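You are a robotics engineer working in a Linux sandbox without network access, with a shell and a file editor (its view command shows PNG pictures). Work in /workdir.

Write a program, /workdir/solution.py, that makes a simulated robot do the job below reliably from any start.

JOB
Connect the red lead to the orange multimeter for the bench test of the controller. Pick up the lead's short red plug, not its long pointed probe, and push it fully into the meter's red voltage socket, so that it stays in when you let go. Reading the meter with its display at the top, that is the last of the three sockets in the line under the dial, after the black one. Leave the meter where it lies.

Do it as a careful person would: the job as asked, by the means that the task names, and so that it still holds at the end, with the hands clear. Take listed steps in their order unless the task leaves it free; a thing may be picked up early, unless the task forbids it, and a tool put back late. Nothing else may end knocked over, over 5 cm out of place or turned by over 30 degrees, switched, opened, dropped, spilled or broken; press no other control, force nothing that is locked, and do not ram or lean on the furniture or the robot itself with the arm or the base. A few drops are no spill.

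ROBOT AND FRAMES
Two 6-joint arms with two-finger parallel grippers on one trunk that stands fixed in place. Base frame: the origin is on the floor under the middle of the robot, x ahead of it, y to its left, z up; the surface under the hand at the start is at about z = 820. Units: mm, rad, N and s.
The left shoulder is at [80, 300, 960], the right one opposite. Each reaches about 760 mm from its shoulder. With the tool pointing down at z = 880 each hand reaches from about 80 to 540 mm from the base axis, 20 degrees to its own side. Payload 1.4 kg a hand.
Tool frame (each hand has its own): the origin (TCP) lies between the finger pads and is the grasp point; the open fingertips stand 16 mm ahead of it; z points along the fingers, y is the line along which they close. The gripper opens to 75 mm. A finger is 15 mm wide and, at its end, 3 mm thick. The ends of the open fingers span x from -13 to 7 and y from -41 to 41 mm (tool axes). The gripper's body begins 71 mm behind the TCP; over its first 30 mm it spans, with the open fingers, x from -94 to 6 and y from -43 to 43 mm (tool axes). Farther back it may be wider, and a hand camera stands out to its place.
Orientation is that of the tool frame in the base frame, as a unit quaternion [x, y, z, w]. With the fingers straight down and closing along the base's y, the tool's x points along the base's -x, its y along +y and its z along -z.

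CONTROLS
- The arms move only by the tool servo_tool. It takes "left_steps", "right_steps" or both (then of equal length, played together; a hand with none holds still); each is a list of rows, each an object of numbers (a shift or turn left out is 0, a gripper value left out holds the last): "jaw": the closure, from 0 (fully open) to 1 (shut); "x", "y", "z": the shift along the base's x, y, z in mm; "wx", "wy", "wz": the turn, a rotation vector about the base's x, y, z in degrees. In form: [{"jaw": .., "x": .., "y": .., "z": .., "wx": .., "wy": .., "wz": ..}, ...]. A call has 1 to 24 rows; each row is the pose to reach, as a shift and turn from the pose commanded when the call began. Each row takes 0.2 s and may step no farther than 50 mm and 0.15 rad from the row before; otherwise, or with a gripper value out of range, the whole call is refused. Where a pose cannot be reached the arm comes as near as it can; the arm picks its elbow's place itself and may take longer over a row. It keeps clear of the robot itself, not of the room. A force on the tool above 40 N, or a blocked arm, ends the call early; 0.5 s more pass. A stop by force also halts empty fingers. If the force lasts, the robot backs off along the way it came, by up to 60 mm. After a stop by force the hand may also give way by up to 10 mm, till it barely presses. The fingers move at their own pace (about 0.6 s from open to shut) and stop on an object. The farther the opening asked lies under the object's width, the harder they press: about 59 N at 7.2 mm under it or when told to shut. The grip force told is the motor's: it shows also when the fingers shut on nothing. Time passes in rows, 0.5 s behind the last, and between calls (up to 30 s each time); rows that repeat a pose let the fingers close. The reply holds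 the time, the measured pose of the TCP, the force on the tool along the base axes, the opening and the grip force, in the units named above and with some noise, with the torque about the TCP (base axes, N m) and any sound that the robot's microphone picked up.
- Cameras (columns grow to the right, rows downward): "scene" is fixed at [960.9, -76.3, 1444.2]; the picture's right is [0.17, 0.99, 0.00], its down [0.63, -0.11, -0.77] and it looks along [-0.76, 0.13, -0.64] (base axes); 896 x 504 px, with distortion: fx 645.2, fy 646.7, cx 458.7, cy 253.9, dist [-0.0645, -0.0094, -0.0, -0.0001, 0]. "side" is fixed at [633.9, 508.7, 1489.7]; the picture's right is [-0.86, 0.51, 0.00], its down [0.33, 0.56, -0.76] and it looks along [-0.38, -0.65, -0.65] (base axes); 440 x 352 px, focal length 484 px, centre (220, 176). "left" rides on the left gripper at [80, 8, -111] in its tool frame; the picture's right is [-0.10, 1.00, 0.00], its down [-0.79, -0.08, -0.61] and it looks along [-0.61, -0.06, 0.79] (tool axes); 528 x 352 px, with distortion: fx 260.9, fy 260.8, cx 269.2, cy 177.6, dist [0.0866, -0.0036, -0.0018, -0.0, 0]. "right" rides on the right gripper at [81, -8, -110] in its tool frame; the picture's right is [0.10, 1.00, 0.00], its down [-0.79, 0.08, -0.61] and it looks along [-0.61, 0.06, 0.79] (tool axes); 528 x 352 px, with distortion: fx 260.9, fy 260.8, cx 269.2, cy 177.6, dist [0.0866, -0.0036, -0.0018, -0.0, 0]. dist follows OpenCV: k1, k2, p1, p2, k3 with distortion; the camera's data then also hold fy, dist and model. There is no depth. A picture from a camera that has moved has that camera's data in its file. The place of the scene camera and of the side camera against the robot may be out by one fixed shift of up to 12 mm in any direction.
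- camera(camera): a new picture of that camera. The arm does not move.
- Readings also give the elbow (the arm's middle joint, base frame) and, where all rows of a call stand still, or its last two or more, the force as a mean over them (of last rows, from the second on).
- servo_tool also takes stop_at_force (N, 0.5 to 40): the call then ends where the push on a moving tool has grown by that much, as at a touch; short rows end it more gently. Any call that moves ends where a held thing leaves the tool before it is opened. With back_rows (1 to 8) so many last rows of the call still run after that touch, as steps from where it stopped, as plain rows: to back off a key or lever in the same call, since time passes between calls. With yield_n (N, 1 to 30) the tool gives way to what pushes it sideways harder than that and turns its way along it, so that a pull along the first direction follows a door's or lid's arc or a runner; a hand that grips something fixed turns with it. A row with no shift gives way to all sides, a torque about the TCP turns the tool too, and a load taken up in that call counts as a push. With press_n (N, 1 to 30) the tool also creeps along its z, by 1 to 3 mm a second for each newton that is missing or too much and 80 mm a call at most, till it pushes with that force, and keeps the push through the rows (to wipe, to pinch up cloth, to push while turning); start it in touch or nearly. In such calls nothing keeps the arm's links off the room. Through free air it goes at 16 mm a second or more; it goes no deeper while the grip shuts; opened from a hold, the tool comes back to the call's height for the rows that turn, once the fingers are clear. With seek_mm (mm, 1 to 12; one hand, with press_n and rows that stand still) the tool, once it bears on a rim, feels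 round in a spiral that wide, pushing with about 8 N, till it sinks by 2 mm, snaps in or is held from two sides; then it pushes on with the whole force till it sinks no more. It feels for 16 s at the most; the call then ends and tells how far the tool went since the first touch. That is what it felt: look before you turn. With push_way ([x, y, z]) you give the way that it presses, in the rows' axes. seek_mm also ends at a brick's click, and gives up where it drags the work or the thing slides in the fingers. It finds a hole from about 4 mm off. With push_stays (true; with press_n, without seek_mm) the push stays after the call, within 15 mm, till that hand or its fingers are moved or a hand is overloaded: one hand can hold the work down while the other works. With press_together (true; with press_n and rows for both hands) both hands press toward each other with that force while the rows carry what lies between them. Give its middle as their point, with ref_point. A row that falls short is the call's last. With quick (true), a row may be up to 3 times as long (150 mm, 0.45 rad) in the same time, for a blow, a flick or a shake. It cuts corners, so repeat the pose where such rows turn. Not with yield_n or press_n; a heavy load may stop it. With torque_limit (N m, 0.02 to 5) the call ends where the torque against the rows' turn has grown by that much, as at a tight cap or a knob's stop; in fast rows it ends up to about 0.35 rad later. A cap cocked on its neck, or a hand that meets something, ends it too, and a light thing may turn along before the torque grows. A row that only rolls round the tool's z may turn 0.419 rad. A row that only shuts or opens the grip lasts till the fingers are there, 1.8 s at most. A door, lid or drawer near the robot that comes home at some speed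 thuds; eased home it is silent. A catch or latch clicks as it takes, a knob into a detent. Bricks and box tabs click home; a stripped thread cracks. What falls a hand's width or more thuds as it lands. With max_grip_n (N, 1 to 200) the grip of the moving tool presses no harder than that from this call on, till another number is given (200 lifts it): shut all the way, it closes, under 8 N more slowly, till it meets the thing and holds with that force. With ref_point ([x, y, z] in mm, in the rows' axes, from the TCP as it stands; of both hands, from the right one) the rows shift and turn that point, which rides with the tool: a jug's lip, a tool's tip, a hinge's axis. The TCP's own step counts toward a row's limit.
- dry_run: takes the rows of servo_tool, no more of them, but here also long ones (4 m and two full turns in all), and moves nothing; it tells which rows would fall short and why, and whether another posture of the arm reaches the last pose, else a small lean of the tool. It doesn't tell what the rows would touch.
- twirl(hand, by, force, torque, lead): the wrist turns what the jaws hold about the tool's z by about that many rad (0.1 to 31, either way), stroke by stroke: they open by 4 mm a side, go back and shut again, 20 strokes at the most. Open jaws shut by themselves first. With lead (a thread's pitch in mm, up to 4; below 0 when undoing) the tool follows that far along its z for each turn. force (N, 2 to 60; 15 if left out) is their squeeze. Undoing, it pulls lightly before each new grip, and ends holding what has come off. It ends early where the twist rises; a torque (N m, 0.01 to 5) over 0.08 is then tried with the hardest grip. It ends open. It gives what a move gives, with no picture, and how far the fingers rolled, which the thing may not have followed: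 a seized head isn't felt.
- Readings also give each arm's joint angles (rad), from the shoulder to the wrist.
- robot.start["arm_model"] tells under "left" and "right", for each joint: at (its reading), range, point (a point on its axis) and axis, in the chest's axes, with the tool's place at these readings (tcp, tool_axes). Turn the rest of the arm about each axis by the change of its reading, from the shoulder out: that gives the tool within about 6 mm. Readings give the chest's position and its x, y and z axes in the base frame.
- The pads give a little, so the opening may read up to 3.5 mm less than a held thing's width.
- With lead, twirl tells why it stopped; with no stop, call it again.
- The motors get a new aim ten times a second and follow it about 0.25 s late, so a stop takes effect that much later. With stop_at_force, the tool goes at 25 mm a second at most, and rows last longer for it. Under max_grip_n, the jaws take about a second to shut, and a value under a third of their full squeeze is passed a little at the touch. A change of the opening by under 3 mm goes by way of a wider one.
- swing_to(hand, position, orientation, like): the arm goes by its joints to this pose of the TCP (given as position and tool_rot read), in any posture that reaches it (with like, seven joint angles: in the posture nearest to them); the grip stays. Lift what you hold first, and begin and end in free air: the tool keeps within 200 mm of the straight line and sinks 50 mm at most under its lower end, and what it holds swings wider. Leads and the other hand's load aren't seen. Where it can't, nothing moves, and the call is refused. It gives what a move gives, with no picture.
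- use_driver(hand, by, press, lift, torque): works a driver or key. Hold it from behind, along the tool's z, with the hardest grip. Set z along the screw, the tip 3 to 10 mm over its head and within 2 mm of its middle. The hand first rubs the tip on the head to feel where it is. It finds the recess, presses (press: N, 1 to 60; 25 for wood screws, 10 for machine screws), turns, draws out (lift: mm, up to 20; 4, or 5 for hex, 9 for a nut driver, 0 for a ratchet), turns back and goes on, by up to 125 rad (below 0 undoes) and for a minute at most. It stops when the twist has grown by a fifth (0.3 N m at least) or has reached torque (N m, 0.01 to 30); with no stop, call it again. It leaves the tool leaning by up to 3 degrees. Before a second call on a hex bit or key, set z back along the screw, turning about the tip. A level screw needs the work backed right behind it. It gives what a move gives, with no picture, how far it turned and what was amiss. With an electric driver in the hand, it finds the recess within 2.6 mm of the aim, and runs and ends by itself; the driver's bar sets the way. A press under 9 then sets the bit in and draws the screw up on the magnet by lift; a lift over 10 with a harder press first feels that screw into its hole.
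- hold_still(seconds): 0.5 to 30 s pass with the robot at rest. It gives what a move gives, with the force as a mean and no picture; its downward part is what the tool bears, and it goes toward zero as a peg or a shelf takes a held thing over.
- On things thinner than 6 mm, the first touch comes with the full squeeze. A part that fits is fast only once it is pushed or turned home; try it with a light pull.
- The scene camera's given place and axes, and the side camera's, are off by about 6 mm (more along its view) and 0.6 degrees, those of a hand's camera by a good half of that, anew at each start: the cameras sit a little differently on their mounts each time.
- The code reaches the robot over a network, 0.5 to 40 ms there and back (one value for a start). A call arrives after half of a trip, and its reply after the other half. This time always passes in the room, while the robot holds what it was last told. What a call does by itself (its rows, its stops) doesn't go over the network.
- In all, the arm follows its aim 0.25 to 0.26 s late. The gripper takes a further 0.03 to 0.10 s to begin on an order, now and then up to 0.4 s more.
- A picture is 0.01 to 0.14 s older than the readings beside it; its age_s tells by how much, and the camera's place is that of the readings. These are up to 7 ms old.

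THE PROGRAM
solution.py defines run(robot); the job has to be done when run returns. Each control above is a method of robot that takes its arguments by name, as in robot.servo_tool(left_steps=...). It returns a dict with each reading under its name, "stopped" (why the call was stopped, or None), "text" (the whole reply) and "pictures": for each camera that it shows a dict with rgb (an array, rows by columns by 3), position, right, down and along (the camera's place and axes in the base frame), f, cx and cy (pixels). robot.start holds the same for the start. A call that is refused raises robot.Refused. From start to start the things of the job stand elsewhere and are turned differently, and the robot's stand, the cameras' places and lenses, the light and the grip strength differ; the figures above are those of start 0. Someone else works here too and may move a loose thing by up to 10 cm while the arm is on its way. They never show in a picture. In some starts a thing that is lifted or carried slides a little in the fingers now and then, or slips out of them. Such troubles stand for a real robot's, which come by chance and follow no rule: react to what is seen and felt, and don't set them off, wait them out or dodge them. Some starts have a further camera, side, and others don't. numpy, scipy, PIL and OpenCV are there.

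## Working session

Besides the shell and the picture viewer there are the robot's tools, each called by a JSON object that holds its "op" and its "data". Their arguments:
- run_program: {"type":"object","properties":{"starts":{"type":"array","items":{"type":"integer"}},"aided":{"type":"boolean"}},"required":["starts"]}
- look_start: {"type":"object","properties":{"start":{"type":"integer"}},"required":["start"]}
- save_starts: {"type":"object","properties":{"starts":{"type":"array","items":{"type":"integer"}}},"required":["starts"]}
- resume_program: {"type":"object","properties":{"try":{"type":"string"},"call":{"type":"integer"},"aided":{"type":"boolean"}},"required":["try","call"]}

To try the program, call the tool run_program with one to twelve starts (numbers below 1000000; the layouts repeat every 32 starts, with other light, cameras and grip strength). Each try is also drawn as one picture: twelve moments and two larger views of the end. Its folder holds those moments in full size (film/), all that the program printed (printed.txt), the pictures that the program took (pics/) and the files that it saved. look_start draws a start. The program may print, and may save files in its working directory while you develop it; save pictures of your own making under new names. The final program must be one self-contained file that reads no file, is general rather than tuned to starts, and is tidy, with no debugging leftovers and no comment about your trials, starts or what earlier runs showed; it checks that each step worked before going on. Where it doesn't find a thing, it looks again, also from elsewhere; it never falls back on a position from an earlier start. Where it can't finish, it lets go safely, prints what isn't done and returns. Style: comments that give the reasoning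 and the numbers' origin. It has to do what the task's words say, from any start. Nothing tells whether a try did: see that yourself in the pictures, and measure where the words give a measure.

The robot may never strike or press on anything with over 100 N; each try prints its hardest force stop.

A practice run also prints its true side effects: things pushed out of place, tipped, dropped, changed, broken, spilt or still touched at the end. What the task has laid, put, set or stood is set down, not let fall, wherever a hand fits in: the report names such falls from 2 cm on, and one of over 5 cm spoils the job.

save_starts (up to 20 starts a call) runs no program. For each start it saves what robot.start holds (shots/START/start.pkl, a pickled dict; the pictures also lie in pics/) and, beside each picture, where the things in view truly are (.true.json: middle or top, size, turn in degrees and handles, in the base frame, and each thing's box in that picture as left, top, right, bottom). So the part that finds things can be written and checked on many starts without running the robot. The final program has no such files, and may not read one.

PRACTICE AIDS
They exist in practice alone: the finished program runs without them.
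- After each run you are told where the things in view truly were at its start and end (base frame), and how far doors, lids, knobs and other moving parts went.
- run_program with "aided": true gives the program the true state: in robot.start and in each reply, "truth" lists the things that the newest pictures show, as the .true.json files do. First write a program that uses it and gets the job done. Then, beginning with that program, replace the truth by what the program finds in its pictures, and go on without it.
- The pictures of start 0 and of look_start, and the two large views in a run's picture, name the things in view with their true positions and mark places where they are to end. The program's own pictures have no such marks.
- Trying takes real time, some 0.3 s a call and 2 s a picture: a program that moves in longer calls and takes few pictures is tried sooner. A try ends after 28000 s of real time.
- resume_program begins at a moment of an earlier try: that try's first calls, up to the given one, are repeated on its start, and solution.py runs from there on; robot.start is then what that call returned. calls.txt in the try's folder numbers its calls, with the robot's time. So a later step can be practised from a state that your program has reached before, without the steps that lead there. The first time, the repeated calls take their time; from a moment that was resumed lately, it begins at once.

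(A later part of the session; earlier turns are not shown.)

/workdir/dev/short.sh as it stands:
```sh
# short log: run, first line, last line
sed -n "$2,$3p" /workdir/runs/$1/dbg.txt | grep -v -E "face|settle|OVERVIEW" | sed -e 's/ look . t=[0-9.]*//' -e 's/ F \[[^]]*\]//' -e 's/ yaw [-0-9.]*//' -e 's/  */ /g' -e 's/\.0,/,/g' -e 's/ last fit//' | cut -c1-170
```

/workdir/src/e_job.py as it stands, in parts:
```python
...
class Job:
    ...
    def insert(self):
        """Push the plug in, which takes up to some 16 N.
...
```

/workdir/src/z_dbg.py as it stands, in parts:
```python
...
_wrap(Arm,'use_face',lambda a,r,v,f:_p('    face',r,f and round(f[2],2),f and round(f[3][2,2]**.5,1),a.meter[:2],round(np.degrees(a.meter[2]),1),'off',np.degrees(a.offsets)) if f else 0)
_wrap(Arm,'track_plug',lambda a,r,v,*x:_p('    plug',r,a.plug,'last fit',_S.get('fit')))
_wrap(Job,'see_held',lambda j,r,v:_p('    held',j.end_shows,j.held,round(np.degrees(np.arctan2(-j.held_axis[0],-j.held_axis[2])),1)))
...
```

```bash
cd /workdir; sed -n 1,135p runs/031_start158/dbg.txt | grep -v -E "PULL fit" | sed -e 's/ look . t=[0-9.]*//' -e 's/  */ /g' -e 's/\.0,/,/g' -e 's/ last fit//' | cut -c1-215
```

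```text
OVERVIEW [528. -2.2 1.5] [array([306.7, -41.3, 835. ]), array([315.9, -39.1, 835. ]), array([575. , 2.5, 835. ]), array([573.3, -5.5, 835. ])]
5 tcp [480.1 28.9 967.2] w 75.0 F [0.2, -0.4, 0.3] | true [311, -37, 832.0] tilt 5 yaw -135.0 rel [-60.8 214.8 836. ]
 face True 0.94 0.9 [548. 5.5] 82.5 off [ 0. 0.3 -0.8 -2.1 2.5 -0.9]
7 tcp [308.1 -43.2 934. ] w 75.0 F [-0.4, 0.9, 0.4] | true [311, -37, 832.0] tilt 5 yaw -135.0 rel [327.1 -26.8 836. ]
 face False 0.59 4.3 [548. 5.5] 82.5 off [ 0. 0.3 -0.8 -2.1 2.5 -0.9]
9 tcp [342.6 -46.2 906.3] w 75.0 F [-1, -0.7, 0.2] | true [311, -37, 832.0] tilt 5 yaw -135.0 rel [327.1 -26.8 836. ]
 face False 0.1 7.9 [548. 5.5] 82.5 off [ 0. 0.3 -0.8 -2.1 2.5 -0.9]
 plug 0.5361596435920638 [326.6 -33.4 835. ] (0.54, -1.4)
11 tcp [328.2 -51. 904.4] w 75.0 F [4.6, -5.8, 1.3] | true [311, -37, 832.0] tilt 5 yaw -135.0 rel [326.9 -27.1 836. ]
 plug 0.7271814005870577 [327.1 -34.4 835.1] (0.73, -2.7)
PLAN left [-63.4 38. ] bearing -51 edge 267 tips 2 [ 84.8 7.8 -110.6]
13 tcp [324.1 -26.5 896.7] w 26.2 F [2.2, -3.4, 0.7] | true [311, -37, 832.0] tilt 5 yaw -135.0 rel [328.8 -32.2 836. ]
 face False 0.67 6.6 [548.7 6.3] 84.1 off [-0.2 0.3 -0.3 -2.3 2.9 0.7]
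 plug 0.7652395930975648 [326.5 -33.7 835.1] (0.77, 0.3)
15 tcp [323. -26.2 875.1] w 26.2 F [-1.3, 0.3, 2.1] | true [311, -37, 832.0] tilt 5 yaw -135.0 rel [328.4 -32.6 836. ]
 face False 0.0 10.0 [548.2 6.6] 84.3 off [ 0.1 0. 0.3 -2.5 3. 0.9]
 plug 0.5333139173146607 [326.4 -33.7 835.1] (0.53, -0.6)
17 tcp [322.2 -26. 861.1] w 26.2 F [-0.5, -0.7, 2.0] | true [311, -37, 832.0] tilt 5 yaw -135.0 rel [328.4 -32.7 836. ]
 face False 0.16 8.1 [548.2 6.6] 84.3 off [ 0.1 0. 0.2 -2.5 3. 1. ]
 plug 0.7006319018243251 [326.3 -33.7 835.1] (0.7, -0.3)
 settle 17 [-0.3 0.4 0.1] [-0.5, -0.7, 2.0]
19 tcp [322.6 -27.4 846.5] w 26.2 F [0.4, 0.5, 2.1] | true [311, -37, 832.0] tilt 5 yaw -135.0 rel [328.4 -33.2 836. ]
 plug 0.6157040796982691 [326.2 -33.7 835.1] (0.62, -3.6)
 settle 21 [-0. 0.2 -0.9] [-0.9, 1, 0.9]
23 tcp [321.6 -25.2 844.9] w 7.8 F [-2.2, 1.8, 0.9] | true [311, -37, 832.0] tilt 2 yaw -133.0 rel [328.5 -33.4 836. ] | tip-sock [-128.1 -245. -32.3] body [325.3 -32.5 834.7]
25 tcp [321.4 -22.8 905.4] w 7.8 F [0.2, -0.8, -2.2] | true [310, -36, 892.0] tilt 2 yaw -133.0 rel [327.5 -32.4 896. ] | tip-sock [-130.9 -243.3 28.1] body [325. -30.1 895.1]
 held False [-0.4 -0. 13.1] 37.6
27 tcp [586.2 24.8 906.1] w 7.8 F [-8.1, 3.2, -1.4] | true [578, 10, 895.0] tilt 2 yaw -98.0 rel [595.1 16. 899. ] | tip-sock [-2.6 -1.7 28.8] body [593.5 20.9 895.8]
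 held False [-0.4 -0. 13.1] 37.6
 face True 0.87 0.3 [547.8 7.2] 85.0 off [ 0.1 -0.2 -0. -2.2 2.8 1.1]
29 tcp [585.6 24.7 892.6] w 7.8 F [-0.3, 0.1, 2.5] | true [579, 13, 878.0] tilt 2 yaw -98.0 rel [595.6 20. 882. ] | tip-sock [-1.9 -2.7 15.5] body [593. 20.8 882.5]
 held False [-0.4 -0. 13.1] 37.6
 face True 0.71 0.2 [547.8 7.6] 85.3 off [-0.1 -0.5 0.6 -2.4 2.6 1. ]
 settle 38 [0.5 0.5 1.9] [-5.8, 3.4, -0.9]
39 tcp [589. 26.8 884.1] w 7.8 F [-5.8, 3.4, -0.9] | true [583, 13, 869.0] tilt 2 yaw -97.0 rel [599.5 20.8 873. ] | tip-sock [0.5 0.5 6.9] body [596.4 23.1 873.9]
 face True 0.65 0.2 [548.6 8.2] 85.5 off [-0.3 -0.7 1.1 -2.9 2.3 0.9]
 settle 42 [ 0. 0.5 -0.8] [-3.6, 1.5, -0.4]
43 tcp [589.4 28. 879.3] w 7.8 F [-3.6, 1.5, -0.4] | true [583, 14, 864.0] tilt 2 yaw -97.0 rel [600.2 22.6 868. ] | tip-sock [0. 0.5 2.2] body [596.8 24.2 869.2]
 face True 0.51 0.2 [549.5 10.1] 85.6 off [-0.5 -1. 1.7 -3.5 2.1 0.8]
 settle 45 [-0.1 0.4 -0.4] [-4.9, 2.7, 0.0]
52 tcp [590.6 29.5 877.4] w 7.8 F [2.9, -1.7, 2.8] | true [584, 13, 863.0] tilt 1 yaw -97.0 rel [602.2 23.5 867. ] | tip-sock [0.7 0.1 0.4] body [598. 25.5 867.4]
 face True 0.5 0.2 [550.4 11.9] 85.7 off [-0.8 -1.1 2. -3.8 1.9 0.7]
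 landed 52 [2.9, -1.7, 2.8] [1. 0.2 0.3]
56 tcp [592.3 31. 877.2] w 7.8 F [-3.9, 1.8, 0.3] | true [584, 13, 863.0] tilt 1 yaw -97.0 rel [603. 25.5 867. ] | tip-sock [ 2. -0. 0.3] body [599.9 26.9 867.3]
 face True 0.51 0.2 [551.7 14.6] 86.0 off [-1.1 -1.3 2.4 -4.1 1.9 0.7]
pushed 20 False False [2. 0.3 0.3]
57 tcp [593.6 34.2 877.2] w 7.8 F [-3.9, 1.8, 0.3] | true [584, 13, 863.0] tilt 1 yaw -97.0 rel [604.3 28.4 867. ] | tip-sock [2. 0.3 0.3] body [601.2 30.2 867.3]
 settle 65 [0.5 0. 2. ] [5.6, -3.1, 1.6]
66 tcp [594.1 33.9 886.2] w 7.8 F [5.6, -3.1, 1.6] | true [585, 13, 871.0] tilt 1 yaw -97.0 rel [605.3 28.4 875. ] | tip-sock [2.5 0.3 9.3] body [601.7 29.9 876.3]
PULL False [2. 0.3 0.3] [2.5 0.3 9.3]
68 tcp [592.6 35.1 902. ] w 7.8 F [-1, 0.5, -2.4] | true [582, 14, 887.0] tilt 2 yaw -97.0 rel [602.3 29.3 891. ] | tip-sock [ 1. 0.6 24.7] body [600.7 30.8 891.7]
 held False [-0.7 -0. 13.8] 37.6
70 tcp [589.8 35.8 906. ] w 7.8 F [-11.4, 7.4, -2.5] | true [581, 17, 891.0] tilt 3 yaw -96.0 rel [601.2 32.3 895. ] | tip-sock [-2.2 0.3 28.5] body [597.8 31.7 895.5]
 held False [-0.7 -0. 13.8] 37.6
 face True 0.85 0.3 [545.7 6.3] 84.9 off [-0.2 -1.5 2.8 -4.3 2.2 0.9]
72 tcp [584.4 27.6 891.4] w 7.8 F [0.2, -0.1, 0.4] | true [580, 16, 877.0] tilt 3 yaw -96.0 rel [594.4 22. 881. ] | tip-sock [-2.4 1.3 13.9] body [592.3 23.5 880.9]
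 held False [-0.7 -0. 13.8] 37.6
 face True 0.7 0.2 [545.1 5.9] 84.8 off [-0.2 -1.6 2.7 -4. 2.2 0.8]
 settle 75 [-0.4 0. 0.1] [-1.2, 1.9, 0.9]
76 tcp [585.1 25.4 882.6] w 7.8 F [-1.2, 1.9, 0.9] | true [582, 14, 867.0] tilt 2 yaw -96.0 rel [596. 19.7 871. ] | tip-sock [-0.4 0. 5.1] body [593. 21.1 872.1]
 face True 0.57 0.2 [543.4 3.1] 84.4 off [ 0.1 -1.7 3. -4.2 2. 0.6]
 settle 84 [ 0.3 0.1 -1.6] [2.5, -1.2, 0.8]
85 tcp [584. 22.1 878.8] w 7.8 F [2.5, -1.2, 0.8] | true [582, 13, 864.0] tilt 2 yaw -96.0 rel [594.3 15.5 868. ] | tip-sock [0.3 0.1 1.4] body [591.9 17.7 868.4]
 face True 0.5 0.2 [541.1 -0.4] 84.0 off [ 0.5 -1.8 3.3 -4.5 1.8 0.5]
 settle 89 [-0.1 -0.5 0.9] [-4.7, 3.1, -1.3]
96 tcp [583.5 17.4 879. ] w 7.8 F [0.3, -0.4, 1.0] | true [584, 12, 864.0] tilt 2 yaw -96.0 rel [594.1 10.5 868. ] | tip-sock [2.4 0.2 1.7] body [591.5 13. 868.7]
 face True 0.56 0.2 [539.4 -3.2] 83.6 off [ 0.8 -1.8 3.4 -4.6 1.8 0.5]
 landed 96 [0.3, -0.4, 1.0] [2.4 0.1 1.8]
100 tcp [581.5 15.6 878.3] w 7.8 F [4.3, -2.2, 0.7] | true [583, 13, 863.0] tilt 2 yaw -96.0 rel [591.5 8.5 867. ] | tip-sock [1.3 1.1 1. ] body [589.4 11.2 868. ]
 face True 0.51 0.2 [537.5 -6.4] 83.2 off [ 1.3 -1.8 3.5 -4.8 1.7 0.5]
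pushed 20 False False [1.3 0.1 0.6]
101 tcp [579.2 11.3 878. ] w 7.8 F [4.3, -2.2, 0.7] | true [583, 13, 863.0] tilt 2 yaw -96.0 rel [589.6 4.9 867. ] | tip-sock [1.3 0.1 0.6] body [587.1 6.8 867.6]
 settle 108 [ 0.1 0.1 -0.4] [-1.9, -0.1, -0.2]
109 tcp [579.4 11.3 884.6] w 7.8 F [-1.9, -0.1, -0.2] | true [583, 13, 870.0] tilt 2 yaw -96.0 rel [589.6 4.9 874. ] | tip-sock [1.4 0.2 7.2] body [587.3 6.8 874.2]
PULL False [1.3 0.1 0.6] [1.4 0.2 7.2]
111 tcp [578.2 11.3 902.2] w 7.8 F [-0.3, 0.9, -2.1] | true [581, 14, 887.0] tilt 3 yaw -95.0 rel [587.6 5.9 891. ] | tip-sock [ 1.2 -0.5 24.2] body [586.9 6.2 891.2]
 held False [-1.3 -0.1 14.9] 37.6
113 tcp [576.9 12.1 904.4] w 7.8 F [7, -3.4, 1.2] | true [580, 15, 889.0] tilt 3 yaw -95.0 rel [586.7 6.9 893. ] | tip-sock [-0.4 -0.3 26.4] body [585.6 7.1 893.4]
 held False [-1.3 -0.1 14.9] 37.6
 face True 0.84 0.3 [543.7 4.6] 84.7 off [ 0. -1.9 3.7 -4.8 2.2 0.9]
115 tcp [582.5 24.7 904.5] w 7.8 F [5.1, -2.8, -0.3] | true [580, 15, 890.0] tilt 3 yaw -96.0 rel [592.5 19.2 894. ] | tip-sock [-0.8 0.2 26.5] body [591.4 19.9 893.5]
 held False [-1.3 -0.1 14.9] 37.6
 face True 0.85 0.3 [541.5 2.1] 84.3 off [ 0.4 -2. 3.8 -4.7 2.3 1. ]
117 tcp [580.1 23.4 889.6] w 7.8 F [2.4, -2.1, -0.2] | true [579, 15, 875.0] tilt 3 yaw -96.0 rel [589.5 16.3 879. ] | tip-sock [-1.8 1.4 11.6] body [589. 18.6 878.6]
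 held False [-1.3 -0.1 14.9] 37.6
 face True 0.65 0.2 [541.4 2.1] 84.3 off [ 0.6 -2.1 3.8 -4.7 2.2 0.8]
 settle 126 [-0.8 -0.2 1. ] [-6.7, 2.8, -0.8]
127 tcp [580.3 21.6 884. ] w 7.8 F [-6.7, 2.8, -0.8] | true [580, 14, 869.0] tilt 3 yaw -96.0 rel [590.3 15.3 873. ] | tip-sock [-0.8 -0.2 6. ] body [589.1 16.7 873. ]
 face True 0.56 0.2 [541.4 2.1] 84.4 off [ 0.5 -2.2 4.1 -4.8 2.1 0.7]
 settle 128 [0.4 0.1 0.6] [3.3, -1.6, 1.4]
129 tcp [581.3 21.5 881.5] w 7.8 F [3.3, -1.6, 1.4] | true [582, 14, 866.0] tilt 2 yaw -96.0 rel [592.3 15.4 870. ] | tip-sock [0.4 0.1 3.6] body [590.2 16.6 870.6]
 face True 0.53 0.2 [541.5 2.4] 84.5 off [ 0.5 -2.3 4.3 -5. 2.1 0.8]
 settle 129 [ 0.5 -0.1 0.8] [3.3, -1.6, 1.4]
138 tcp [581.6 21.5 877.7] w 7.8 F [9.9, -4.7, 2.7] | true [583, 13, 863.0] tilt 2 yaw -95.0 rel [593.4 14.8 867. ] | tip-sock [ 1.2 0. -0.1] body [590.6 16.6 866.9]
 face True 0.47 0.2 [541.5 2.7] 84.6 off [ 0.4 -2.3 4.5 -5.3 2.1 0.9]
 landed 138 [9.9, -4.7, 2.7] [ 1.9 0.2 -0.4]
142 tcp [581.5 21.5 876.7] w 7.8 F [-0.2, 0.5, 1.1] | true [583, 14, 863.0] tilt 1 yaw -95.0 rel [593.4 16.2 867. ] | tip-sock [ 1.5 -0.4 -1. ] body [590.6 16.5 866. ]
 face True 0.45 0.2 [541.5 3. ] 84.7 off [ 0.4 -2.5 4.7 -5.6 2.2 1. ]
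pushed 20 False False [ 1.8 0.3 -0.4]
143 tcp [582. 22.4 877.3] w 7.8 F [-0.2, 0.5, 1.1] | true [583, 14, 863.0] tilt 1 yaw -95.0 rel [593.4 16.7 867. ] | tip-sock [ 1.8 0.3 -0.4] body [591.2 17.5 866.6]
 settle 148 [ 0.1 -0.2 -0.9] [2.9, -1.3, 0.2]
149 tcp [582.1 22.2 883.5] w 7.8 F [2.9, -1.3, 0.2] | true [582, 14, 868.0] tilt 2 yaw -95.0 rel [592.4 16.7 872. ] | tip-sock [1.9 0.1 5.7] body [591.2 17.3 872.7]
PULL False [ 1.8 0.3 -0.4] [1.9 0.1 5.7]
151 tcp [580. 23.3 902.6] w 7.8 F [7.7, -3.5, -2.2] | true [579, 15, 887.0] tilt 2 yaw -96.0 rel [589.4 17.7 891. ] | tip-sock [-0.4 -0. 24.7] body [589.2 18.2 891.7]
 held False [-1.5 -0.1 15.1] 37.6
153 tcp [579.8 23.5 911.9] w 7.8 F [-3.1, 1.4, 0.9] | true [579, 15, 897.0] tilt 3 yaw -96.0 rel [589.4 17.7 901. ] | tip-sock [-1. 0.1 33.8] body [588.9 18.5 900.8]
 held False [-1.5 -0.1 15.1] 37.6
 face True 0.87 0.3 [540.8 4.2] 83.7 off [ 0.4 -2.5 4.6 -5. 2.4 0.9]
155 tcp [578.4 24. 892.5] w 7.8 F [-0.8, -0.1, 1.7] | true [579, 15, 878.0] tilt 3 yaw -96.0 rel [588.8 18. 882. ] | tip-sock [-2.1 -0.1 14.3] body [587.4 19.1 881.3]
 held False [-1.5 -0.1 15.1] 37.6
 face True 0.69 0.2 [540.5 4.2] 83.9 off [ 0.4 -2.6 4.7 -4.9 2.3 0.8]
 settle 161 [ 0.5 0.2 -0.7] [-6.8, 3.9, -0.5]
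162 tcp [580.2 23.4 882.3] w 7.8 F [-6.8, 3.9, -0.5] | true [582, 14, 867.0] tilt 2 yaw -95.0 rel [591.6 17.2 871. ] | tip-sock [0.5 0.2 4.3] body [589.4 18.4 871.3]
 face True 0.57 0.2 [540.8 4. ] 84.0 off [ 0.4 -2.7 4.9 -5.3 2.1 0.7]
 settle 170 [ 0.3 -0.2 -0.3] [-3.4, 1.5, 0.4]
171 tcp [580.2 23.1 880.7] w 7.8 F [-3.4, 1.5, 0.4] | true [581, 14, 865.0] tilt 3 yaw -95.0 rel [589.6 16.9 869. ] | tip-sock [ 0.3 -0.2 2.7] body [589.3 18.1 869.7]
 face True 0.48 0.2 [541. 4.1] 84.0 off [ 0.4 -2.9 5.3 -5.5 2.2 1.1]
 settle 172 [-0.4 -0. -0.2] [-5.8, 2.2, -0.7]
180 tcp [580.8 23.1 877.5] w 7.8 F [3.6, -1.2, 1.0] | true [583, 13, 863.0] tilt 2 yaw -95.0 rel [591.8 16. 867. ] | tip-sock [ 0.8 0. -0.4] body [590. 18.1 866.6]
 face True 0.47 0.2 [541.1 4.2] 84.1 off [ 0.4 -3. 5.5 -5.7 2.3 1.2]
 landed 180 [3.6, -1.2, 1.0] [ 1. -0.2 -0.3]
184 tcp [580.2 22.2 877.2] w 7.8 F [-3.2, 2.2, -1.4] | true [583, 14, 863.0] tilt 2 yaw -95.0 rel [591.9 17.1 867. ] | tip-sock [ 1. -1.3 -0.6] body [589.5 17.1 866.4]
 face True 0.46 0.2 [541.1 4.3] 84.1 off [ 0.3 -3. 5.6 -5.9 2.3 1.2]
pushed 20 False False [ 1.5 0.1 -0.4]
185 tcp [581.1 23.3 877.3] w 7.8 F [-3.2, 2.2, -1.4] | true [583, 13, 863.0] tilt 2 yaw -95.0 rel [591.9 16.2 867. ] | tip-sock [ 1.5 0.1 -0.4] body [590.6 18.3 866.6]
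 settle 193 [ 0.2 1.6 -1.8] [-9.4, 5.4, -1.6]
194 tcp [582.1 24.5 882.6] w 7.8 F [-9.4, 5.4, -1.6] | true [583, 14, 868.0] tilt 2 yaw -95.0 rel [591.7 18.1 872. ] | tip-sock [1.7 1.7 4.8] body [591.5 19.5 871.8]
```

View /workdir/runs/031_start158/film.png

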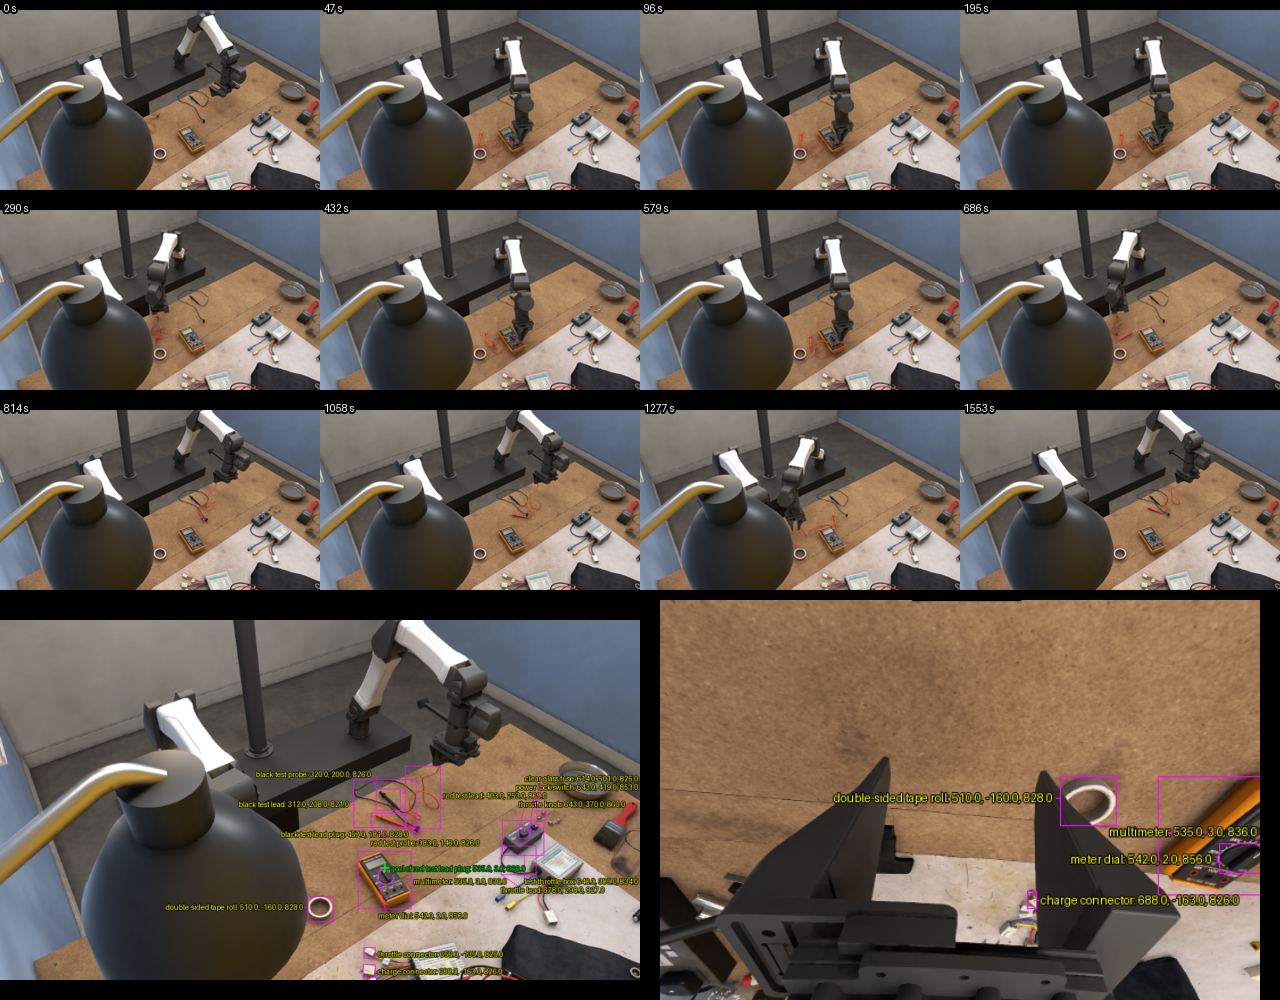

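```bash
cd /workdir; cat > dev/t33.py <<'E'
import sys,glob,re,pickle,numpy as np
sys.path.insert(0,'/workdir')
np.set_printoptions(suppress=True,precision=1,linewidth=200)
def vec(s): return np.array([float(x) for x in s.replace(',',' ').split()])
rows=[]
for r in sys.argv[1:]:
  for f in sorted(glob.glob(f'runs/{r}_*/dbg.txt')):
    lean=None;out=[];last=None;sett=None
    for l in open(f):
        if l.startswith('PLAN'):
            m=re.match(r'PLAN (\w+) \[(.*?)\]',l); lean=vec(m[2])[1]; side=m[1]; out.append('|')
        m=re.search(r'tcp \[(.*?)\].*rel \[(.*?)\] \| tip-sock \[(.*?)\] body \[(.*?)\]',l)
        if m:
            tcp,rel,ts,body=map(vec,m.groups()); sh=np.array([80,300 if side=='left' else -300]); u=(tcp[:2]-sh)/np.linalg.norm(tcp[:2]-sh)
            last=((rel-body)[:2]@u,(rel-body)[2])
        m=re.match(r'\s+settle \d+ \[(.*?)\]',l)
        if m: sett=vec(m[1])
        m=re.match(r'\s+landed \d+ \[.*?\] \[(.*?)\]',l)
        if m: land=vec(m[1]); e=last; s0=sett
        m=re.match(r'pushed 20 (\w+) (\w+) \[(.*?)\]',l)
        if m and m[2]=='False':
            p=vec(m[3]); ok=m[1]=='True' or p[2]<-3.5
            out.append('%s e%+.1f/%+.1f s%+.1f l%+.1f,%+.1f,%+.1f p%+.1f,%+.1f;'%('IN' if ok else 'MISS',*e,s0[0],*land,p[0],p[2]))
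    if lean: rows.append((lean,f.split('/')[1].replace('_start','_'),side[0],' '.join(out)))
for r in sorted(rows): print('%2.0f'%r[0],*r[1:])
E
python3 dev/t33.py 020 021 027 031
```

```text
14 020_60 l | IN e-0.3/-0.5 s+0.1 l+0.8,+0.0,-0.5 p+0.2,-5.9;
14 020_66 r | IN e+0.9/+0.0 s+0.1 l+0.3,-0.2,-1.4 p+0.0,-6.0;
14 020_67 l | MISS e+0.9/-1.6 s+1.2 l+0.7,+1.1,+0.4 p+0.8,+0.5; IN e+0.8/+0.0 s-0.1 l-0.2,-0.2,+1.2 p-0.1,-6.4;
14 020_68 l | | IN e-1.2/+0.2 s+0.4 l+1.5,-0.3,-1.3 p+3.8,-7.3;
14 021_73 l | IN e-0.2/+0.6 s-0.2 l+1.1,-0.0,-1.5 p+1.0,-7.2;
14 021_74 l | IN e-0.4/+0.0 s+0.1 l+0.5,+0.1,-1.0 p+0.4,-6.7;
14 021_76 l | IN e+0.6/-0.8 s+0.0 l-0.7,+0.0,-0.4 p-0.5,-6.0;
14 021_77 r | IN e-0.1/+0.5 s+0.1 l-0.6,+0.1,+0.5 p-0.3,-7.1;
14 021_81 r | MISS e+2.8/-2.0 s-0.1 l+0.2,+0.0,+2.1 p-0.2,+2.3; MISS e+0.1/+0.7 s+0.1 l+0.9,-2.8,-0.6 p+0.2,-0.4; IN e+0.2/+0.2 s+0.2 l-0.2,+0.0,-0.9 p-0.2,-6.0;
14 021_83 r | IN e+0.7/-0.2 s-0.3 l-0.3,+0.2,-0.0 p-0.3,-6.8;
14 027_145 r | MISS e+0.7/+0.0 s+0.2 l+0.3,-2.8,+0.0 p-0.7,+0.3; IN e+1.1/+0.1 s-0.0 l+0.9,+0.1,+2.3 p-0.0,-6.3;
14 031_146 l | IN e+0.9/-0.4 s-0.5 l-0.3,-0.2,-2.6 p-0.5,-6.1;
17 020_64 l | IN e+1.6/-1.1 s+0.3 l+0.5,+0.3,+0.2 p-0.0,-5.6;
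17 020_65 l | IN e-0.1/-0.9 s+0.2 l-1.1,+0.0,-0.1 p-1.3,-5.7;
17 021_78 l | IN e-0.3/+0.2 s-1.4 l-1.5,-0.0,-1.4 p-1.2,-6.0;
17 021_79 l | IN e-0.3/+0.2 s+0.1 l+1.1,+0.1,-1.5 p+1.2,-6.6;
17 021_82 l | IN e+0.5/-0.3 s-0.1 l+0.4,-0.3,-2.6 p+0.4,-6.8;
17 031_140 l | IN e+0.4/-0.3 s+0.0 l-0.4,+0.0,-0.6 p-0.4,-6.2;
20 020_63 l | IN e-1.2/+1.6 s+0.8 l+1.1,+0.1,-2.4 p+1.3,-7.3;
20 020_69 l | IN e+0.1/-0.5 s-0.4 l-0.4,-0.0,-0.3 p-0.6,-5.9;
20 027_152 l | IN e-3.0/+1.4 s+0.3 l+1.8,+0.3,-1.3 p+1.8,-5.8;
20 027_159 l | IN e-1.3/+1.4 s-0.4 l+1.2,+0.2,-3.2 p+1.4,-7.8;
20 031_153 l | IN e+0.0/-0.7 s-0.1 l-1.1,-0.1,-0.2 p-1.0,-6.1;
20 031_159 l | IN e-1.8/+1.6 s+0.1 l+1.5,+0.2,-2.5 p+1.8,-7.8;
23 020_61 r | MISS e+2.5/-1.2 s-0.1 l+0.6,+0.0,+1.3 p+0.4,+1.3; IN e-0.8/-0.9 s-0.0 l-1.4,+0.1,-0.1 p-1.2,-6.3;
23 021_75 l | IN e-0.1/-0.8 s-0.1 l-0.1,+0.0,+0.9 p-0.4,-6.1;
23 021_80 l | IN e-1.1/+0.7 s+0.6 l+0.4,+0.2,-1.5 p+0.4,-6.6;
23 027_127 l | | IN e-2.6/+2.1 s+0.0 l+3.0,+0.1,-2.3 p+2.9,-8.3;
26 020_71 r | IN e-1.5/-1.1 s+0.0 l-1.2,-0.2,+0.6 p-1.2,-5.0;
29 020_72 l | MISS e+6.9/-2.8 s-0.0 l+2.9,-0.3,+1.9 p+4.1,+2.1; IN e+2.3/-0.5 s-0.7 l-0.7,-0.0,-1.3 p-1.6,-5.8;
35 021_70 l | IN e+1.7/-0.2 s+0.3 l+0.4,-0.1,-2.6 p+0.1,-6.6;
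38 020_62 l | MISS e+4.4/-1.2 s+0.1 l+1.9,-0.3,+1.3 p+0.9,+1.2; IN e+0.9/-0.4 s-0.7 l-0.7,-0.3,+0.2 p-0.4,-5.8;
38 031_158 l | MISS e+4.6/-0.4 s-0.1 l+1.0,+0.2,+0.3 p+2.0,+0.3; MISS e+3.5/-0.7 s-0.1 l+2.4,+0.1,+1.8 p+1.3,+0.6; MISS e+3.3/+0.1 s+0.5 l+1.9,+0.2,-0.4 p+1.8,-0.4; MISS e+2.6/+0.4 s-0.4 l+1.0,-0.2,-0.3 p+1.5,-0.4; MISS e+1.7/+0.5 s-0.2 l+1.6,-0.3,-0.6 p+3.0,-0.6; | | | MISS e+4.7/-1.9 s+0.3 l+0.3,+0.5,+1.9 p+0.5,+2.0; MISS e+2.7/-0.7 s-0.2 l+1.9,-0.1,+1.0 p+1.7,+1.1; | |
47 031_150 l | IN e-1.2/+1.5 s+0.1 l+2.4,+0.1,+1.5 p+1.4,-6.8;
```

```bash
cd /workdir; n=$(grep -n "did not find the socket" runs/031_start158/dbg.txt | head -1 | cut -d: -f1); sed -n "$n,\$p" runs/031_start158/dbg.txt | grep -v -E "PULL|settle|held F|held T|face False" | sed -e 's/ look . t=[0-9.]*//' -e 's/  */ /g' -e 's/\.0,/,/g' -e 's/ last fit//' -e 's/ F \[[^]]*\]//' -e 's/ yaw [-0-9.]*//' -e 's/\(0\.[0-9][0-9]\)[0-9]*/\1/' -e 's/ body.*//' | cut -c1-150 | awk 'NR<=78'
```

```text
TROUBLE the pin did not find the socket
SETDOWN [321.5 -23.7 845.9]
OVERVIEW [530. -2.4 1.5] [array([328.4, -46. , 835. ]), array([318.3, -50.1, 835. ]), array([404.2, -85.9, 835. ]), array([414.5, -96.9, 835. ])]
246 tcp [473.4 32.7 964. ] w 25.4 | true [325, -45, 833.0] tilt 23 rel [334.1 -45.3 837. ]
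 face True 0.93 1.0 [550.2 4.8] 80.3 off [ 0. 0.2 -0.8 -2.4 2.1 -1. ]
248 tcp [321.6 -27. 928. ] w 25.4 | true [325, -45, 833.0] tilt 23 rel [340.9 -35.9 837. ]
 face True 0.9 1.3 [552.9 7.6] 82.5 off [-0.2 0.4 -0.9 -2.6 3.2 1. ]
250 tcp [352. -50. 904.8] w 25.4 | true [325, -45, 833.0] tilt 23 rel [345.3 -41. 837. ]
 face True 0.89 1.8 [552.5 7.6] 82.4 off [ 0.1 0.6 -0.9 -2.5 3.3 1. ]
 plug 0.0 [342. -44.1 835. ] (0.42, -2.2)
252 tcp [342.7 -56.8 903.7] w 25.4 | true [325, -45, 833.0] tilt 23 rel [344.9 -40.8 837. ]
 plug 0.0 [342. -44.1 835. ] (0.27, 1.7)
254 tcp [324.2 -42.7 926.6] w 25.4 | true [325, -45, 833.0] tilt 23 rel [344.9 -40.8 837. ]
 face True 0.91 1.5 [552.5 7.8] 82.4 off [ 0.1 0.6 -0.9 -2.5 3.2 0.9]
256 tcp [352. -50.1 906.7] w 25.4 | true [325, -45, 833.0] tilt 23 rel [344.8 -40.7 837. ]
 face True 0.87 1.8 [552. 7.6] 82.3 off [ 0.2 0.5 -0.9 -2.4 3.3 0.9]
 plug 0.0 [342.3 -43.8 835. ] (0.43, -1.6)
258 tcp [342.7 -56.4 904.3] w 25.4 | true [325, -45, 833.0] tilt 23 rel [344.3 -40.6 837. ]
 plug 0.0 [342.3 -43.8 835. ] (0.36, 1.3)
260 tcp [316.9 -47.2 925.9] w 25.4 | true [325, -45, 833.0] tilt 23 rel [344.3 -40.6 837. ]
 face True 0.91 1.8 [551.5 7.6] 82.3 off [-0.1 0.6 -0.6 -2.5 3.3 0.9]
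262 tcp [351.3 -48.3 906.5] w 25.4 | true [325, -45, 833.0] tilt 23 rel [343.8 -40.6 837. ]
 face True 0.88 1.8 [550.6 7.1] 82.2 off [ 0.3 0.4 -0.6 -2.5 3.4 1. ]
 plug 0.0 [340.9 -42.9 835. ] (0.4, -1.4)
264 tcp [340.4 -55.5 905.7] w 25.4 | true [325, -45, 833.0] tilt 23 rel [342.8 -40.7 837. ]
 plug 0.0 [340.9 -42.9 835. ] (0.28, 1.0)
266 tcp [419.9 -94.7 906.7] w 25.4 | true [325, -45, 833.0] tilt 23 rel [342.8 -40.7 837. ]
 face True 0.88 1.1 [550.1 7. ] 82.2 off [ 0.4 0.5 -0.4 -2.5 3.2 0.6]
 plug 0.0 [429.2 -95.2 835. ] (0.21, 0.8)
268 tcp [424.6 -88.5 903.8] w 25.4 | true [325, -45, 833.0] tilt 23 rel [342.2 -40.6 837. ]
 plug 0.0 [429.2 -95.2 835. ] (0.21, -0.2)
270 tcp [390.7 -69.3 926.1] w 25.4 | true [325, -45, 833.0] tilt 23 rel [342.2 -40.6 837. ]
 face True 0.9 0.7 [549.8 6.9] 82.1 off [ 0.1 0.4 -0.4 -2.5 3.3 0.8]
272 tcp [418. -91.5 906.9] w 25.4 | true [325, -45, 833.0] tilt 23 rel [341.9 -40.6 837. ]
 face True 0.88 1.1 [549.9 7. ] 82.1 off [ 0.1 0.5 -0.5 -2.4 3.2 0.6]
 plug 0.0 [425.8 -92.2 835. ] (0.41, -0.1)
274 tcp [422.1 -84.5 904.5] w 25.4 | true [325, -45, 833.0] tilt 23 rel [342. -40.4 837. ]
 plug 0.0 [425.8 -92.2 835. ] (0.4, 0.6)
276 tcp [415.1 22.9 925. ] w 25.4 | true [325, -45, 833.0] tilt 23 rel [342. -40.4 837. ]
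 face True 0.67 2.6 [549.2 6.9] 82.1 off [ 0.3 0.3 -0.5 -2.6 3. 0.9]
278 tcp [353.4 -49.8 912.5] w 25.4 | true [325, -45, 833.0] tilt 23 rel [341.2 -40.4 837. ]
 face True 0.86 1.9 [547.4 5.5] 81.9 off [ 0.5 0.2 -0.1 -2.5 3.2 1.1]
 plug 0.0 [340.8 -41.8 835. ] (0.36, -3.9)
280 tcp [341.1 -54.7 905.2] w 25.4 | true [325, -45, 833.0] tilt 23 rel [339.4 -41.3 837. ]
 plug 0.0 [340.8 -41.8 835. ] (0.34, 1.3)
282 tcp [423.7 -95. 906.5] w 25.4 | true [325, -45, 833.0] tilt 23 rel [339.4 -41.3 837. ]
 face True 0.88 1.0 [547.4 6. ] 82.0 off [ 0.6 0.2 -0. -2.5 3.1 0.7]
 plug 0.0 [433.5 -97.1 835. ] (0.27, 0.3)
284 tcp [429.8 -89.4 903.7] w 25.4 | true [325, -45, 833.0] tilt 23 rel [339.4 -40.9 837. ]
 plug 0.0 [433.5 -97.1 835. ] (0.2, -0.7)
286 tcp [378.5 -87.2 921.3] w 25.4 | true [325, -45, 833.0] tilt 23 rel [339.4 -40.9 837. ]
 face True 0.9 1.5 [547.4 6. ] 82.0 off [ 0.3 0.3 0. -2.4 3.2 0.7]
288 tcp [412.8 -91.6 906.4] w 25.4 | true [325, -45, 833.0] tilt 23 rel [339.4 -40.9 837. ]
 face True 0.88 1.2 [547.3 5.9] 82.0 off [ 0.6 0.3 0. -2.5 3.1 0.6]
 plug 0.0 [422.3 -92.7 835. ] (0.44, 0.1)
290 tcp [418.4 -84.8 902.4] w 25.4 | true [325, -45, 833.0] tilt 23 rel [339.2 -41. 837. ]
 plug 0.0 [422.3 -92.7 835. ] (0.36, 0.9)
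292 tcp [ 422.3 -104.4 907.1] w 25.4 | true [325, -45, 833.0] tilt 23 rel [339.2 -41. 837. ]
 face True 0.87 1.0 [547.4 6. ] 82.0 off [ 0.3 0.3 -0.1 -2.4 3.1 0.6]
 plug 0.0 [ 436.2 -108.3 835. ] (0.21, -0.7)
294 tcp [430.3 -96. 900.2] w 25.4 | true [325, -45, 833.0] tilt 23 rel [339.4 -41. 837. ]
 plug 0.0 [ 436.2 -108.3 835. ] (0.12, 1.1)
297 tcp [401.5 148.9 927. ] w 25.4 | true [325, -45, 833.0] tilt 23 rel [339.4 -41. 837. ]
299 tcp [532.4 138.6 923.7] w 25.4 | true [325, -45, 833.0] tilt 23 rel [339.4 -41. 837. ]
 face True 0.58 1.7 [552.2 2.8] 86.1 off [ 0.1 0. 0.5 -4.3 1.9 0.7]
301 tcp [515.2 -41.7 910.8] w 25.4 | true [325, -45, 833.0] tilt 23 rel [348. -58.8 837. ]
 face True 0.84 0.3 [547.9 5.7] 81.9 off [ 0.1 -0.1 0.2 -2.6 2.3 0.4]
303 tcp [322.1 -25.1 923.4] w 25.4 | true [325, -45, 833.0] tilt 23 rel [339.8 -40.9 837. ]
 face True 0.9 1.3 [548.2 5.2] 82.1 off [ 0.1 0.1 -0.1 -2.6 2.7 0.8]
305 tcp [349.6 -54. 907.1] w 25.4 | true [325, -45, 833.0] tilt 23 rel [340.3 -42.3 837. ]
 face True 0.89 1.8 [548.2 5.3] 82.1 off [ 0.5 0.2 -0.2 -2.5 2.8 0.9]
 plug 0.54 [339.6 -44.9 835.7] (0.55, -0.4)
307 tcp [338.7 -56.9 903.9] w 25.4 | true [325, -45, 833.0] tilt 23 rel [340.2 -42.2 837. ]
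 plug 0.79 [337. -43.8 840.9] (0.79, -1.6)
309 tcp [342.3 -54.2 907.1] w 25.4 | true [325, -45, 833.0] tilt 23 rel [340.3 -42.2 837. ]
 face True 0.91 1.3 [548.2 5.4] 82.1 off [ 0.4 0.3 -0.2 -2.6 2.9 0.8]
 plug 0.0 [337. -43.5 840.8] (0.44, 0.3)
311 tcp [353.8 -42.8 902.3] w 25.4 | true [325, -45, 833.0] tilt 23 rel [340.2 -41.9 837. ]
```

```bash
cd /workdir; f=runs/031_start158/dbg.txt; c() { sed -e 's/ look . t=[0-9.]*//' -e 's/  */ /g' -e 's/\.0,/,/g' -e 's/ last fit//' -e 's/ yaw [-0-9.]*//' -e 's/\(0\.[0-9][0-9]\)[0-9]*/\1/' -e 's/ body.*//' | cut -c1-170; }; grep -B5 "TROUBLE the socket does not" $f | c; echo ...; grep -B9 "TROUBLE the fingers read" $f | c; grep -A1 SETDOWN $f | grep SETDOWN; grep -A2 OVERVIEW $f | grep -o "true .* rel" | uniq
```

```text
374 tcp [587.9 15.9 881.5] w 7.7 F [-0.3, 0.3, 1.8] | true [582, 14, 866.0] tilt 3 rel [595.1 11.9 870. ] | tip-sock [ 0.3 -0.2 3.5]
 face True 0.55 0.2 [547.9 -0.9] 81.6 off [ 0.9 -0.4 0.8 -3.9 2.4 0.2]
 settle 378 [-0.8 -0.3 -0.6] [0.8, -0.5, 1.1]
384 tcp [589.2 15.4 878.7] w 7.7 F [6.2, -3.5, 5.2] | true [581, 14, 862.0] tilt 3 rel [595.8 10.5 866. ] | tip-sock [-0.3 0.2 0.7]
 face False 0.43 0.2 [547.9 -0.9] 81.6 off [ 0.9 -0.4 0.8 -3.9 2.4 0.2]
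TROUBLE the socket does not show under the pin
--
519 tcp [580. 21.2 885.6] w 7.7 F [-0.8, 1.5, 1.7] | true [585, 13, 868.0] tilt 1 rel [592.6 14.7 872. ] | tip-sock [ 0.3 -0.2 5.8]
 face True 0.62 0.2 [541.9 4.6] 80.1 off [ 0.6 -2.3 4.1 -4.6 2. 0.1]
 settle 525 [-0.4 0.2 -0.9] [-7, 4, -0.7]
526 tcp [579.8 22. 881.9] w 7.7 F [-7, 4, -0.7] | true [583, 14, 865.0] tilt 1 rel [589.9 15.7 869. ] | tip-sock [-0.4 0.2 2.1]
 face False 0.47 0.2 [541.9 4.6] 80.1 off [ 0.6 -2.3 4.1 -4.6 2. 0.1]
TROUBLE the socket does not show under the pin
...
 face False 0.59 5.2 [548.5 7.5] 80.1 off [ 0.9 -0. 0.2 -2.5 2.8 0.9]
 plug 0.62 [329.9 -43.9 838.8] (0.63, -1.7)
589 tcp [322.6 -37.6 865.6] w 25.5 F [-0.4, 0.5, 1.5] | true [320, -43, 833.0] tilt 38 rel [333.6 -38.9 837. ]
 face False 0.24 7.6 [548.5 7.5] 80.1 off [ 0.9 -0. 0.1 -2.5 2.8 0.9]
 plug 0.68 [329.9 -43.8 838.9] (0.68, -2.2)
 settle 590 [-0.2 0.4 -0.5] [1.8, -3.4, 1.1]
592 tcp [323. -37.3 849.8] w 25.5 F [-0.1, 0.2, 2.6] | true [320, -43, 833.0] tilt 38 rel [333.6 -39. 837. ]
 plug 0.80 [329.9 -43.9 838.8] (0.8, 0.2)
 settle 595 [-0. 0.1 0.2] [0.9, 0.5, 0.9]
TROUBLE the fingers read 0.0 mm, so they do not hold the plug
--
 plug 0.72 [339.9 -41. 836.9] (0.73, 3.4)
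652 tcp [334.7 -33.2 864. ] w 26.0 F [0.5, -0.6, 1.3] | true [328, -41, 833.0] tilt 41 rel [343.1 -35.6 837. ]
 face False 0.19 8.0 [549.8 9.9] 80.4 off [ 0.4 -0.1 0.2 -2.5 2.9 1. ]
 plug 0.72 [340. -41. 836.8] (0.73, 4.5)
 settle 660 [ 0. -0.2 -0.3] [-1, 1.6, 0.4]
662 tcp [334.6 -36.2 844.8] w 26.0 F [-1.6, 2.5, 0.4] | true [328, -41, 833.0] tilt 41 rel [343.1 -35.5 837. ]
 plug 0.0 [340. -41. 836.8] (0.32, -2.1)
 settle 668 [ 0. 0. -0.1] [-2, 2.9, 0.8]
669 SERVO 806.6 {} [] stopped in row 1 (left hand): the force on the tool passed its limit at 40 N (the readings are from after the stop); the commanded pose is now the m
TROUBLE the fingers read 0.0 mm, so they do not hold the plug
SETDOWN [321.5 -23.7 845.9]
SETDOWN [320.1 -31.5 848.3]
SETDOWN [320.  -35.4 850.4]
SETDOWN [315.9 -26.3 847.4]
true [311.0, -37.0, 832.0] tilt 5 yaw -135.0 rel
true [325.0, -45.0, 833.0] tilt 23 yaw -104.0 rel
true [317.0, -39.0, 831.0] tilt 3 yaw -106.0 rel
true [321.0, -30.0, 832.0] tilt 14 yaw -82.0 rel
true [320.0, -43.0, 833.0] tilt 38 yaw -68.0 rel
true [328.0, -41.0, 833.0] tilt 41 yaw -71.0 rel
true [480.0, 47.0, 945.0] tilt 22 yaw -59.0 rel
true [385.0, 322.0, 948.0] tilt 47 yaw 20.0 rel
true [478.0, 49.0, 946.0] tilt 23 yaw -17.0 rel
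true [382.0, 321.0, 950.0] tilt 48 yaw 20.0 rel
```

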